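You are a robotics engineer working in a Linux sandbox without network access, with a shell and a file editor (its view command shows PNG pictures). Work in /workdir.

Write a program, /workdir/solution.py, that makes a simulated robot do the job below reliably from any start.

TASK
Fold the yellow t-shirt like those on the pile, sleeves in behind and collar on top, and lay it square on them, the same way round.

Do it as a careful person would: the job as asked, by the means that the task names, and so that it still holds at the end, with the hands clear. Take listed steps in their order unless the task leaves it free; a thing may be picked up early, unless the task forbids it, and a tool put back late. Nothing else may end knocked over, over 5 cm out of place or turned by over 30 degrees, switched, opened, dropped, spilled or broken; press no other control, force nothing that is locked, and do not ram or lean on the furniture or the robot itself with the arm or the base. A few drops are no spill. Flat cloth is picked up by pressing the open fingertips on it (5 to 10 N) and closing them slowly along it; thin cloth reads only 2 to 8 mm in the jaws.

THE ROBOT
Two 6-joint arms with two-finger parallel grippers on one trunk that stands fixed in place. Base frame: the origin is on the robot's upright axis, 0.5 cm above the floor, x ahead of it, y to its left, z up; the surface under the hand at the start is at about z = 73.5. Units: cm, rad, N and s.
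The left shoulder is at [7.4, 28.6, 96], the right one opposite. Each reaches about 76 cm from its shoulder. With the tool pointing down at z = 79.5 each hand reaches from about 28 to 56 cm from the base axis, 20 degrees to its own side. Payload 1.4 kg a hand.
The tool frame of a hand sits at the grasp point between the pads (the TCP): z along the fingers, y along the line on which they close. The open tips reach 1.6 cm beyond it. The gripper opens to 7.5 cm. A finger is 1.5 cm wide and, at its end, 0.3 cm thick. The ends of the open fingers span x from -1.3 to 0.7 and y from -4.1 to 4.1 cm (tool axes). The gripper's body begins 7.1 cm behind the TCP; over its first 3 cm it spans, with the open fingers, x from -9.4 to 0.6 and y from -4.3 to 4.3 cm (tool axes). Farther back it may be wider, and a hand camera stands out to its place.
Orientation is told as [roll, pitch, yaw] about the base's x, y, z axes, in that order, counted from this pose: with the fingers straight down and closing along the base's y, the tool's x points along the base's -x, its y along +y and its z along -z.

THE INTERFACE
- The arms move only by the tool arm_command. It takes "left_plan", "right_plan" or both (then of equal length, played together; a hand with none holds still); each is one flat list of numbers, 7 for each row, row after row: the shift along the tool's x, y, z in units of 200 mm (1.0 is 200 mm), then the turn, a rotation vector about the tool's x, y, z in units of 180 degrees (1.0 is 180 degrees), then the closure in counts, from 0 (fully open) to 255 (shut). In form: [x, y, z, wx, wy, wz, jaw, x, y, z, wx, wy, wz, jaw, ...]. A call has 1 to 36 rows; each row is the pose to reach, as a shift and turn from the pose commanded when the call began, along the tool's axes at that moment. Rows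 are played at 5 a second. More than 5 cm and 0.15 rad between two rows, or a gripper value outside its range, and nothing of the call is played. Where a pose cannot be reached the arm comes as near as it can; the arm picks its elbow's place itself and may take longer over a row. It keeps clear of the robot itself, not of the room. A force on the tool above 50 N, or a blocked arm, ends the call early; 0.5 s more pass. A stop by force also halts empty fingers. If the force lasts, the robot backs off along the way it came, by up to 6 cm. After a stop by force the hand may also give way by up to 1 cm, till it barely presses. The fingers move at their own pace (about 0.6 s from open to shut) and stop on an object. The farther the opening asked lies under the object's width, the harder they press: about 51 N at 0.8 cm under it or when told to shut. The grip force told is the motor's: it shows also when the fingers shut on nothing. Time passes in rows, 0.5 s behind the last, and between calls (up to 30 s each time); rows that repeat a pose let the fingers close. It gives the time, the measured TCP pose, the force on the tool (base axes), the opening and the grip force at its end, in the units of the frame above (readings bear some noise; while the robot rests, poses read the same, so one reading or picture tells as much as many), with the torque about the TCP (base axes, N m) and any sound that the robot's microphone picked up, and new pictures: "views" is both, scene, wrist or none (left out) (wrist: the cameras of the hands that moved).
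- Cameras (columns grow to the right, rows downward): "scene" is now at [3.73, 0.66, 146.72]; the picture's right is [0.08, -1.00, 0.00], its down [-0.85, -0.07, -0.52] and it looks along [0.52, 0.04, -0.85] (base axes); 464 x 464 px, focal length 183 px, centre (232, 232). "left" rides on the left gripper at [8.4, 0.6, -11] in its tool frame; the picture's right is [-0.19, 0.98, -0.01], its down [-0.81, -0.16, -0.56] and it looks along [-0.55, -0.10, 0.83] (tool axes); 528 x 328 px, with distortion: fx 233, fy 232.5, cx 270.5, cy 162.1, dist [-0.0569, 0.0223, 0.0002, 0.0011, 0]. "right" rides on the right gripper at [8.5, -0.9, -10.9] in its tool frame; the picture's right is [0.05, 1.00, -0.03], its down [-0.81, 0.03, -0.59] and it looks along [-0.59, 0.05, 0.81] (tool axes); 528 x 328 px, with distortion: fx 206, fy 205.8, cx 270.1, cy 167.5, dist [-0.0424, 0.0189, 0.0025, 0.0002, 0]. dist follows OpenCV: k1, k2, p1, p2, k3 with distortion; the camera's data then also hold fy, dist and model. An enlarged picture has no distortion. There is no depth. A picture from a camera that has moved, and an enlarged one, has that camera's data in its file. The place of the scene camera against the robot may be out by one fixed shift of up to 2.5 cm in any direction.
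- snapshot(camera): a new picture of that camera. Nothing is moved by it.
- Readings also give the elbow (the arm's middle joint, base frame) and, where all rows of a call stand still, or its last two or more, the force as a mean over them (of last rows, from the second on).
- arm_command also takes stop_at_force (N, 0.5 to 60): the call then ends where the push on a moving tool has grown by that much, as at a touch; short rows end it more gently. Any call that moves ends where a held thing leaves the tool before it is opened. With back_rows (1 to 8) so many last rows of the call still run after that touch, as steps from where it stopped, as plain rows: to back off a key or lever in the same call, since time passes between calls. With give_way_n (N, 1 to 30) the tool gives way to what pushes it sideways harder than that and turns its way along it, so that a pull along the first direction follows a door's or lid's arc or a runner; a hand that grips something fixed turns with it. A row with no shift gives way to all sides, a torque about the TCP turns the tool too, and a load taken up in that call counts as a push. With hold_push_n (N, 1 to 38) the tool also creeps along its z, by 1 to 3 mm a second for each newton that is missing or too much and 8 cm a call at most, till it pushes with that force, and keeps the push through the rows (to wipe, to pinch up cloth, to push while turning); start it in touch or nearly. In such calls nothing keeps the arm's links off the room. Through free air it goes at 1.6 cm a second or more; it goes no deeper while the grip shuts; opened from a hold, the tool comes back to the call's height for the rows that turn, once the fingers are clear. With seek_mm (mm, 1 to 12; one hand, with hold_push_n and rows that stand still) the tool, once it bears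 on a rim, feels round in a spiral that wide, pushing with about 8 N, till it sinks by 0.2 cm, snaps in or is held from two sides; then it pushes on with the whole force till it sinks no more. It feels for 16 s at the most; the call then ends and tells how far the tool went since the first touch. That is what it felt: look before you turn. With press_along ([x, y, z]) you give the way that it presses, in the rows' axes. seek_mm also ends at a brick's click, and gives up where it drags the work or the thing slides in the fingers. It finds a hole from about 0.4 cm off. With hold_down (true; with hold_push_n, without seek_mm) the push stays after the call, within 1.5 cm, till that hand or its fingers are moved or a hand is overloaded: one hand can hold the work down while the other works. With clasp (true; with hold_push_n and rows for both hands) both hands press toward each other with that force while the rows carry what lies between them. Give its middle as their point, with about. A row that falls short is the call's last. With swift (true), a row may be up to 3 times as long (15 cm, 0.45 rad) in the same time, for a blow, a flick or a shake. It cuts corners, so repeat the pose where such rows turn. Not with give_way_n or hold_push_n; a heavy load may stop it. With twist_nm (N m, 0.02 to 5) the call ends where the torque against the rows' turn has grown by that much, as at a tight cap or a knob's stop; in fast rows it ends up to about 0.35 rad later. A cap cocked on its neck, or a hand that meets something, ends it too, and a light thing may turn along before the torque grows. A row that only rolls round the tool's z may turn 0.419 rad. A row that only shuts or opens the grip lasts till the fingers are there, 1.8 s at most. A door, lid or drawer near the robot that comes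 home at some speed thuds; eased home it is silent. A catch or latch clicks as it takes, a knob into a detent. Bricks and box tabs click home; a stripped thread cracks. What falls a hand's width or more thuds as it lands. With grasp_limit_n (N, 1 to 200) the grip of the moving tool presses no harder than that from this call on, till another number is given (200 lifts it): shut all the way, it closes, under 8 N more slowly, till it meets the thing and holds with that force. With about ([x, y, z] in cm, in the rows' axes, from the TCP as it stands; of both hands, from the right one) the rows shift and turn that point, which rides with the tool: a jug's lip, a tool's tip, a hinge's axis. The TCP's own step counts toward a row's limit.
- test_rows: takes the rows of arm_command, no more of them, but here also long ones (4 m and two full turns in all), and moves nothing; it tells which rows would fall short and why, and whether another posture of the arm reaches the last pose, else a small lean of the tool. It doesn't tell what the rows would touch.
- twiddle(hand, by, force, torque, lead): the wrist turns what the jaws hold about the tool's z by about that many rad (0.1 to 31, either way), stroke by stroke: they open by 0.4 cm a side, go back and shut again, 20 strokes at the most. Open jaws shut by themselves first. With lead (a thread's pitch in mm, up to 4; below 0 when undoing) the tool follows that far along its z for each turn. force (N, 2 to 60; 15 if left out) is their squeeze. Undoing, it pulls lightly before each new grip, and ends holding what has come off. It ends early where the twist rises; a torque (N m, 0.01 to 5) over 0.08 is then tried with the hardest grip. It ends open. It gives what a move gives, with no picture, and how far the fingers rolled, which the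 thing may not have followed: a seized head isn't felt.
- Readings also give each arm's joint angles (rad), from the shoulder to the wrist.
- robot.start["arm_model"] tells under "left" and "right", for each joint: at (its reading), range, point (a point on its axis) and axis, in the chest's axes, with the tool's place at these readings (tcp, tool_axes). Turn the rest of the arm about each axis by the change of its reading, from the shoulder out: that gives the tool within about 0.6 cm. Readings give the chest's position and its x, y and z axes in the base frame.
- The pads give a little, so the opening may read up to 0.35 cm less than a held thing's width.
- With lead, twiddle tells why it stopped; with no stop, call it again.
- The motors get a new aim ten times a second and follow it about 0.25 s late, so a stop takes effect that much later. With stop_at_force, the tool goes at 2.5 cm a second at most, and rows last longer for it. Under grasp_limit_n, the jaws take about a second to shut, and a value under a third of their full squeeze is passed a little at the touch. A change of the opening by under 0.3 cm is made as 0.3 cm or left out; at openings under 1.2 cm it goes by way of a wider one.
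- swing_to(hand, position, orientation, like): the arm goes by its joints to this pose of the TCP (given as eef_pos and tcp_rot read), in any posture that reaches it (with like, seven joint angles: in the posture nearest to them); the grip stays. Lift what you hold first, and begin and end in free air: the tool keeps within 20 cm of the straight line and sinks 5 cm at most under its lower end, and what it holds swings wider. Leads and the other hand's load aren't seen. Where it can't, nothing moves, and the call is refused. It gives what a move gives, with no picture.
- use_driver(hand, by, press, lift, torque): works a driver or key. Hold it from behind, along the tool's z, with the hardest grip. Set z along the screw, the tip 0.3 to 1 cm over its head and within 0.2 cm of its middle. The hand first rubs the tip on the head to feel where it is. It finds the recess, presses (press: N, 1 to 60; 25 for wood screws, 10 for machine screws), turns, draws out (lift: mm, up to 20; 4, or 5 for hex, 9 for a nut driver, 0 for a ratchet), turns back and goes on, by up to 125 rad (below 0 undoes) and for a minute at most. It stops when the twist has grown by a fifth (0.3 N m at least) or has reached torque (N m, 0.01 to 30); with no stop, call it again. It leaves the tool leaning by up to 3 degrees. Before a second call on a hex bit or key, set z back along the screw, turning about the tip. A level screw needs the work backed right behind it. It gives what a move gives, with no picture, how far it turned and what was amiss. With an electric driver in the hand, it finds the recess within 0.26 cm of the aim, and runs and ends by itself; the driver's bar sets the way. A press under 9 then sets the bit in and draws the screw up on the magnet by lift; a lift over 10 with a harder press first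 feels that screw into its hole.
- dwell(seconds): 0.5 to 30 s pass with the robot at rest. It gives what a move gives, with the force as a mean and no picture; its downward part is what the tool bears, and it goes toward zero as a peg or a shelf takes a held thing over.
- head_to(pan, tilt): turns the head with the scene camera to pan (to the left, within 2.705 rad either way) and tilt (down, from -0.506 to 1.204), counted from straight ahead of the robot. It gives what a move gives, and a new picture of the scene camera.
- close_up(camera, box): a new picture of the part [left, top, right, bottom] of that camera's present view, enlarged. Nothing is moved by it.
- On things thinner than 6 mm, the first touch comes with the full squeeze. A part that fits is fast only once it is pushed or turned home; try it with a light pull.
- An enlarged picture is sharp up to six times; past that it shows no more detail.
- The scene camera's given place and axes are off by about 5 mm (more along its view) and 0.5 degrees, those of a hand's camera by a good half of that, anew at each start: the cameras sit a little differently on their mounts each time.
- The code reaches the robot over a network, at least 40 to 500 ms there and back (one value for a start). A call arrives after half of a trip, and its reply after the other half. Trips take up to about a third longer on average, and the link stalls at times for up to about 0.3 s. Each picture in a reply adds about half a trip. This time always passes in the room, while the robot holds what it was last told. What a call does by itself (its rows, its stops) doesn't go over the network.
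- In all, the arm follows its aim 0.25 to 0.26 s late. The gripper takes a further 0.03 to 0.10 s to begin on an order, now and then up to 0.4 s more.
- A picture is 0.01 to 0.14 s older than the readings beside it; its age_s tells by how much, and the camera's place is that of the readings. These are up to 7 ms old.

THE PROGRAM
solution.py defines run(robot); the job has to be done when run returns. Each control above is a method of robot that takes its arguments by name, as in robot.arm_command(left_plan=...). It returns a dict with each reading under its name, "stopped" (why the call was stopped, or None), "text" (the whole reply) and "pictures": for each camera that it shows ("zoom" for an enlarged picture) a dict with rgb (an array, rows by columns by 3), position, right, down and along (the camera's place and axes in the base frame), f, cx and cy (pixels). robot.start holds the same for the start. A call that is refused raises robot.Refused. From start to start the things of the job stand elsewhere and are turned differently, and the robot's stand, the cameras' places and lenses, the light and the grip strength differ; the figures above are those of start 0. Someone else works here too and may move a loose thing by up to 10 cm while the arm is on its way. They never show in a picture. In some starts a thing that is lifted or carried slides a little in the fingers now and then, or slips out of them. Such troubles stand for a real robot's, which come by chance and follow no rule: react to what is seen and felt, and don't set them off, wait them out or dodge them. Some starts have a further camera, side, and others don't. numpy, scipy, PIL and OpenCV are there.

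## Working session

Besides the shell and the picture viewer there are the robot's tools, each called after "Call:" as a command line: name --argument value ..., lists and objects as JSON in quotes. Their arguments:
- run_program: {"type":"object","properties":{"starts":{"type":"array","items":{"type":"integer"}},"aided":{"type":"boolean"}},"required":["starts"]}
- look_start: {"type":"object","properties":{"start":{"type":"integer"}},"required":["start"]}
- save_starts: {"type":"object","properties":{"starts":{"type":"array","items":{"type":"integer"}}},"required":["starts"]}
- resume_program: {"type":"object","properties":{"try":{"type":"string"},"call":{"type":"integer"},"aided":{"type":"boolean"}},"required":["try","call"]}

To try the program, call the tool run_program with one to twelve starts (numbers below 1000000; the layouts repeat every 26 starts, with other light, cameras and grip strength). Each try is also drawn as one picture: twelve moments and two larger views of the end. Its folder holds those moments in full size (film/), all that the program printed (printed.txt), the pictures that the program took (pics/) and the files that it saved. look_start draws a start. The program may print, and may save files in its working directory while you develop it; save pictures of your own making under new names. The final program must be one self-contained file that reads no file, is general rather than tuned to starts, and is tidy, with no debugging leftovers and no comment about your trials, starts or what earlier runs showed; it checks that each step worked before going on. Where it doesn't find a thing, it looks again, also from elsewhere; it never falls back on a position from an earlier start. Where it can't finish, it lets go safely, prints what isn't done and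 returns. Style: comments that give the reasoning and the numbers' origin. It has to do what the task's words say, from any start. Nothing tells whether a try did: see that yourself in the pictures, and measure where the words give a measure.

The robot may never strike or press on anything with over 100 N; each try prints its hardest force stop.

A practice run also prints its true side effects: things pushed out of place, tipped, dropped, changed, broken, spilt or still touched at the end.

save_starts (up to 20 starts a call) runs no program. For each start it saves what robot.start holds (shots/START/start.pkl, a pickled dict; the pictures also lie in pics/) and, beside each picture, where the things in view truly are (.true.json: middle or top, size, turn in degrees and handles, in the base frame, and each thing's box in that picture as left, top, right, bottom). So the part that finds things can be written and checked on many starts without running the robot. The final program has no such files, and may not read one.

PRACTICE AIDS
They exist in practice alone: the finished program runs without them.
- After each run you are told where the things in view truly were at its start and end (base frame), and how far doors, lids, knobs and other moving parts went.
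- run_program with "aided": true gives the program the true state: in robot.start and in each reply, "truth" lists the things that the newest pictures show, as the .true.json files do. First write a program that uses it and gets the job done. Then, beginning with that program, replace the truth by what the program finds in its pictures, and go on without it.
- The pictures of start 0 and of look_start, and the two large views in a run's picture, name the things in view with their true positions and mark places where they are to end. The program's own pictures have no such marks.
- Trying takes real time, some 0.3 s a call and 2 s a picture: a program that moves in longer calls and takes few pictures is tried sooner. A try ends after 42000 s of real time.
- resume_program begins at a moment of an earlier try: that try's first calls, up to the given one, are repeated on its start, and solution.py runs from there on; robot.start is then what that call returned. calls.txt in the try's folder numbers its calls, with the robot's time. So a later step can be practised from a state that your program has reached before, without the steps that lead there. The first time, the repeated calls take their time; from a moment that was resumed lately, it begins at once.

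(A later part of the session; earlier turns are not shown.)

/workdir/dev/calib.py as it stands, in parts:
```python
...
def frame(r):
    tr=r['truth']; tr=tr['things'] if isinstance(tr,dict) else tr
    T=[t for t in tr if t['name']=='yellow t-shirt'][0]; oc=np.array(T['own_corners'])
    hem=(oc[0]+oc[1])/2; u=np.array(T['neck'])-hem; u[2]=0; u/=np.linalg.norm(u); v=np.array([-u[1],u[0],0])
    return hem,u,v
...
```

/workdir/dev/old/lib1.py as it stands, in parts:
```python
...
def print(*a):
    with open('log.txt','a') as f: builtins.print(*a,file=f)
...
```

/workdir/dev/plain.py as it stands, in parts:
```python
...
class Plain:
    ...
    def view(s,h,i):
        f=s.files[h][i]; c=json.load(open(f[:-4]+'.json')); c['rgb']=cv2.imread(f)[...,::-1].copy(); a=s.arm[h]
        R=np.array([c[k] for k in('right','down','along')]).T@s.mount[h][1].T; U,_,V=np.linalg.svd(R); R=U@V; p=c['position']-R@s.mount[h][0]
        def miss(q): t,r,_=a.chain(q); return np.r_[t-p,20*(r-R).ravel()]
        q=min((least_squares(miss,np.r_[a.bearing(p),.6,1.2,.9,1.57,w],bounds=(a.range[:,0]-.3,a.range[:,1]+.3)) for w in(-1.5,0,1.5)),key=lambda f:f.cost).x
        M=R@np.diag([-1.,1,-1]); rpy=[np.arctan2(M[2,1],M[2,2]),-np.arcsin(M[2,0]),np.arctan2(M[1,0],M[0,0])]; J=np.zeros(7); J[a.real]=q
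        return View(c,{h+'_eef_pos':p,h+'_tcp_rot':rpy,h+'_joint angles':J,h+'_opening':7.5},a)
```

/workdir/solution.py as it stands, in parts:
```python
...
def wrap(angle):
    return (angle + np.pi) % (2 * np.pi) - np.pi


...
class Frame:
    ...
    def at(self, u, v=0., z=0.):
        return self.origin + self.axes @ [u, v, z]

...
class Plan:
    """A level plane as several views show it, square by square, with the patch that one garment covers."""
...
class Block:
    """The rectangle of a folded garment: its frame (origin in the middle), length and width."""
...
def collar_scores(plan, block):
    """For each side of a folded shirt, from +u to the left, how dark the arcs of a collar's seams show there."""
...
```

View /workdir/dev/v.png

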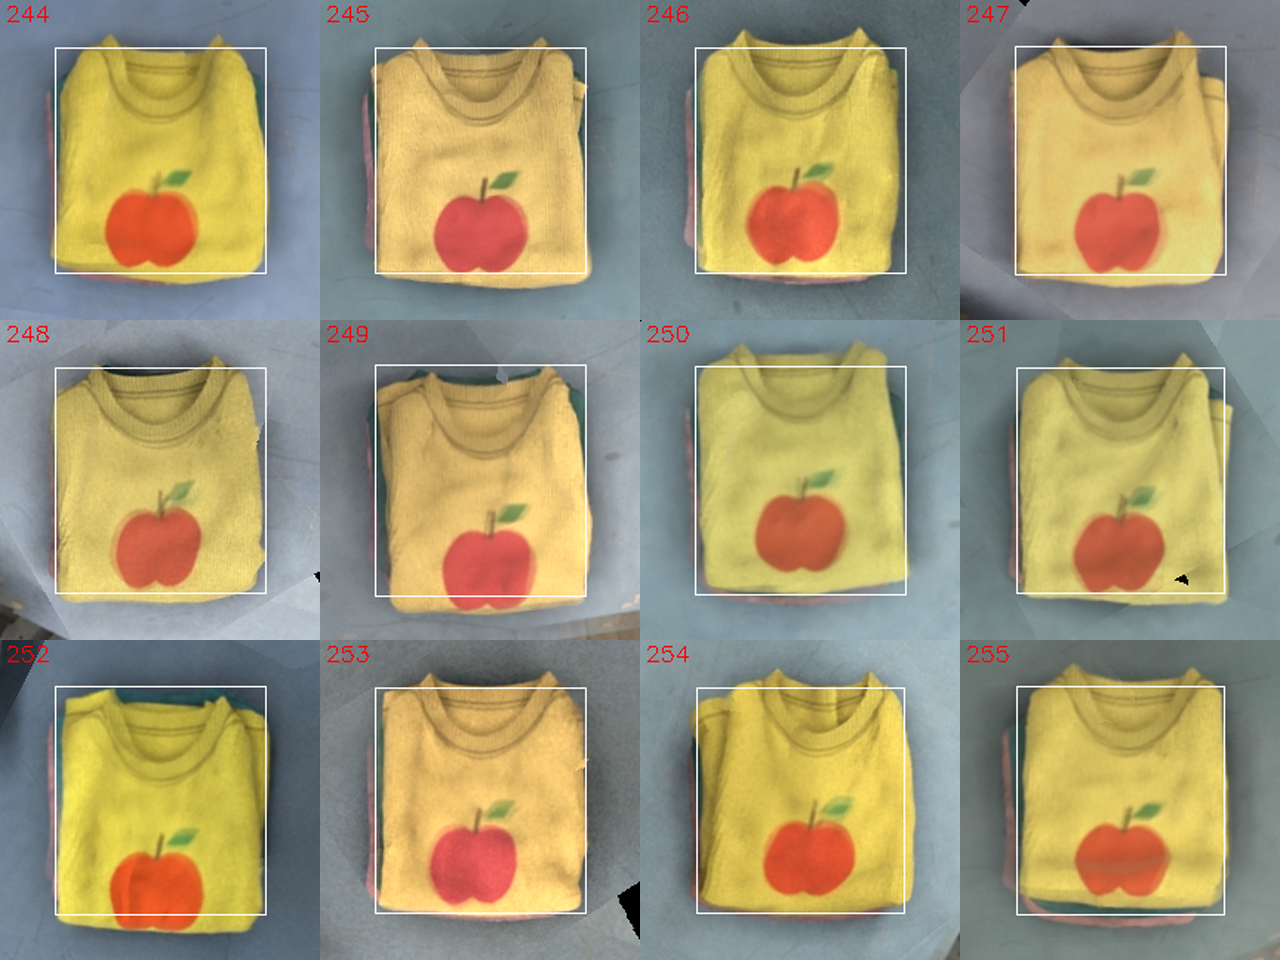

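```bash
cd /workdir; cmp solution.py runs/048_start255/solution.py && cmp solution.py runs/047_start232/solution.py && echo "same as tried"; grep -nE 'dbg|pickle|open\(|truth|imwrite|import ' solution.py; cd dev; OMP_NUM_THREADS=1 python - <<'E'
from plain import *
r=Plain('048_start247'); n=len(r.files['right']); views=[r.view('right',i) for i in range(n-3,n)]; pv=[r.view('right',i) for i in range(11,14)]
c=Plan(pv,np.r_[36,-40,r.table+3],30,'pile').inside.mean(0); plan=Plan(pv,c,22,'pile')
b=min((Block(plan,a) for a in(0,.8)),key=lambda b:np.ptp(b.points[:,:2],axis=0).prod()); F=Block(plan,wrap(b.frame.yaw+collar_scores(plan,b).argmax()*np.pi/2)).frame
B=Block(Plan(views,F.at(0,0,1.5),22),F.yaw); out=np.abs(B.points[:,:2])-[B.length/2,B.width/2]
for a in (0,1): print('axis',a,'sticks out %.2f'%out[:,a].max(),'at (u,v)',B.points[out[:,a].argmax(),:2])
E
```

```text
same as tried
10:import re
12:import cv2
13:import numpy as np
14:from scipy import ndimage
15:from scipy.optimize import least_squares
axis 0 sticks out 1.23 at (u,v) [11.03 -5.27]
axis 1 sticks out 0.39 at (u,v) [ 4.21 -9.18]
```

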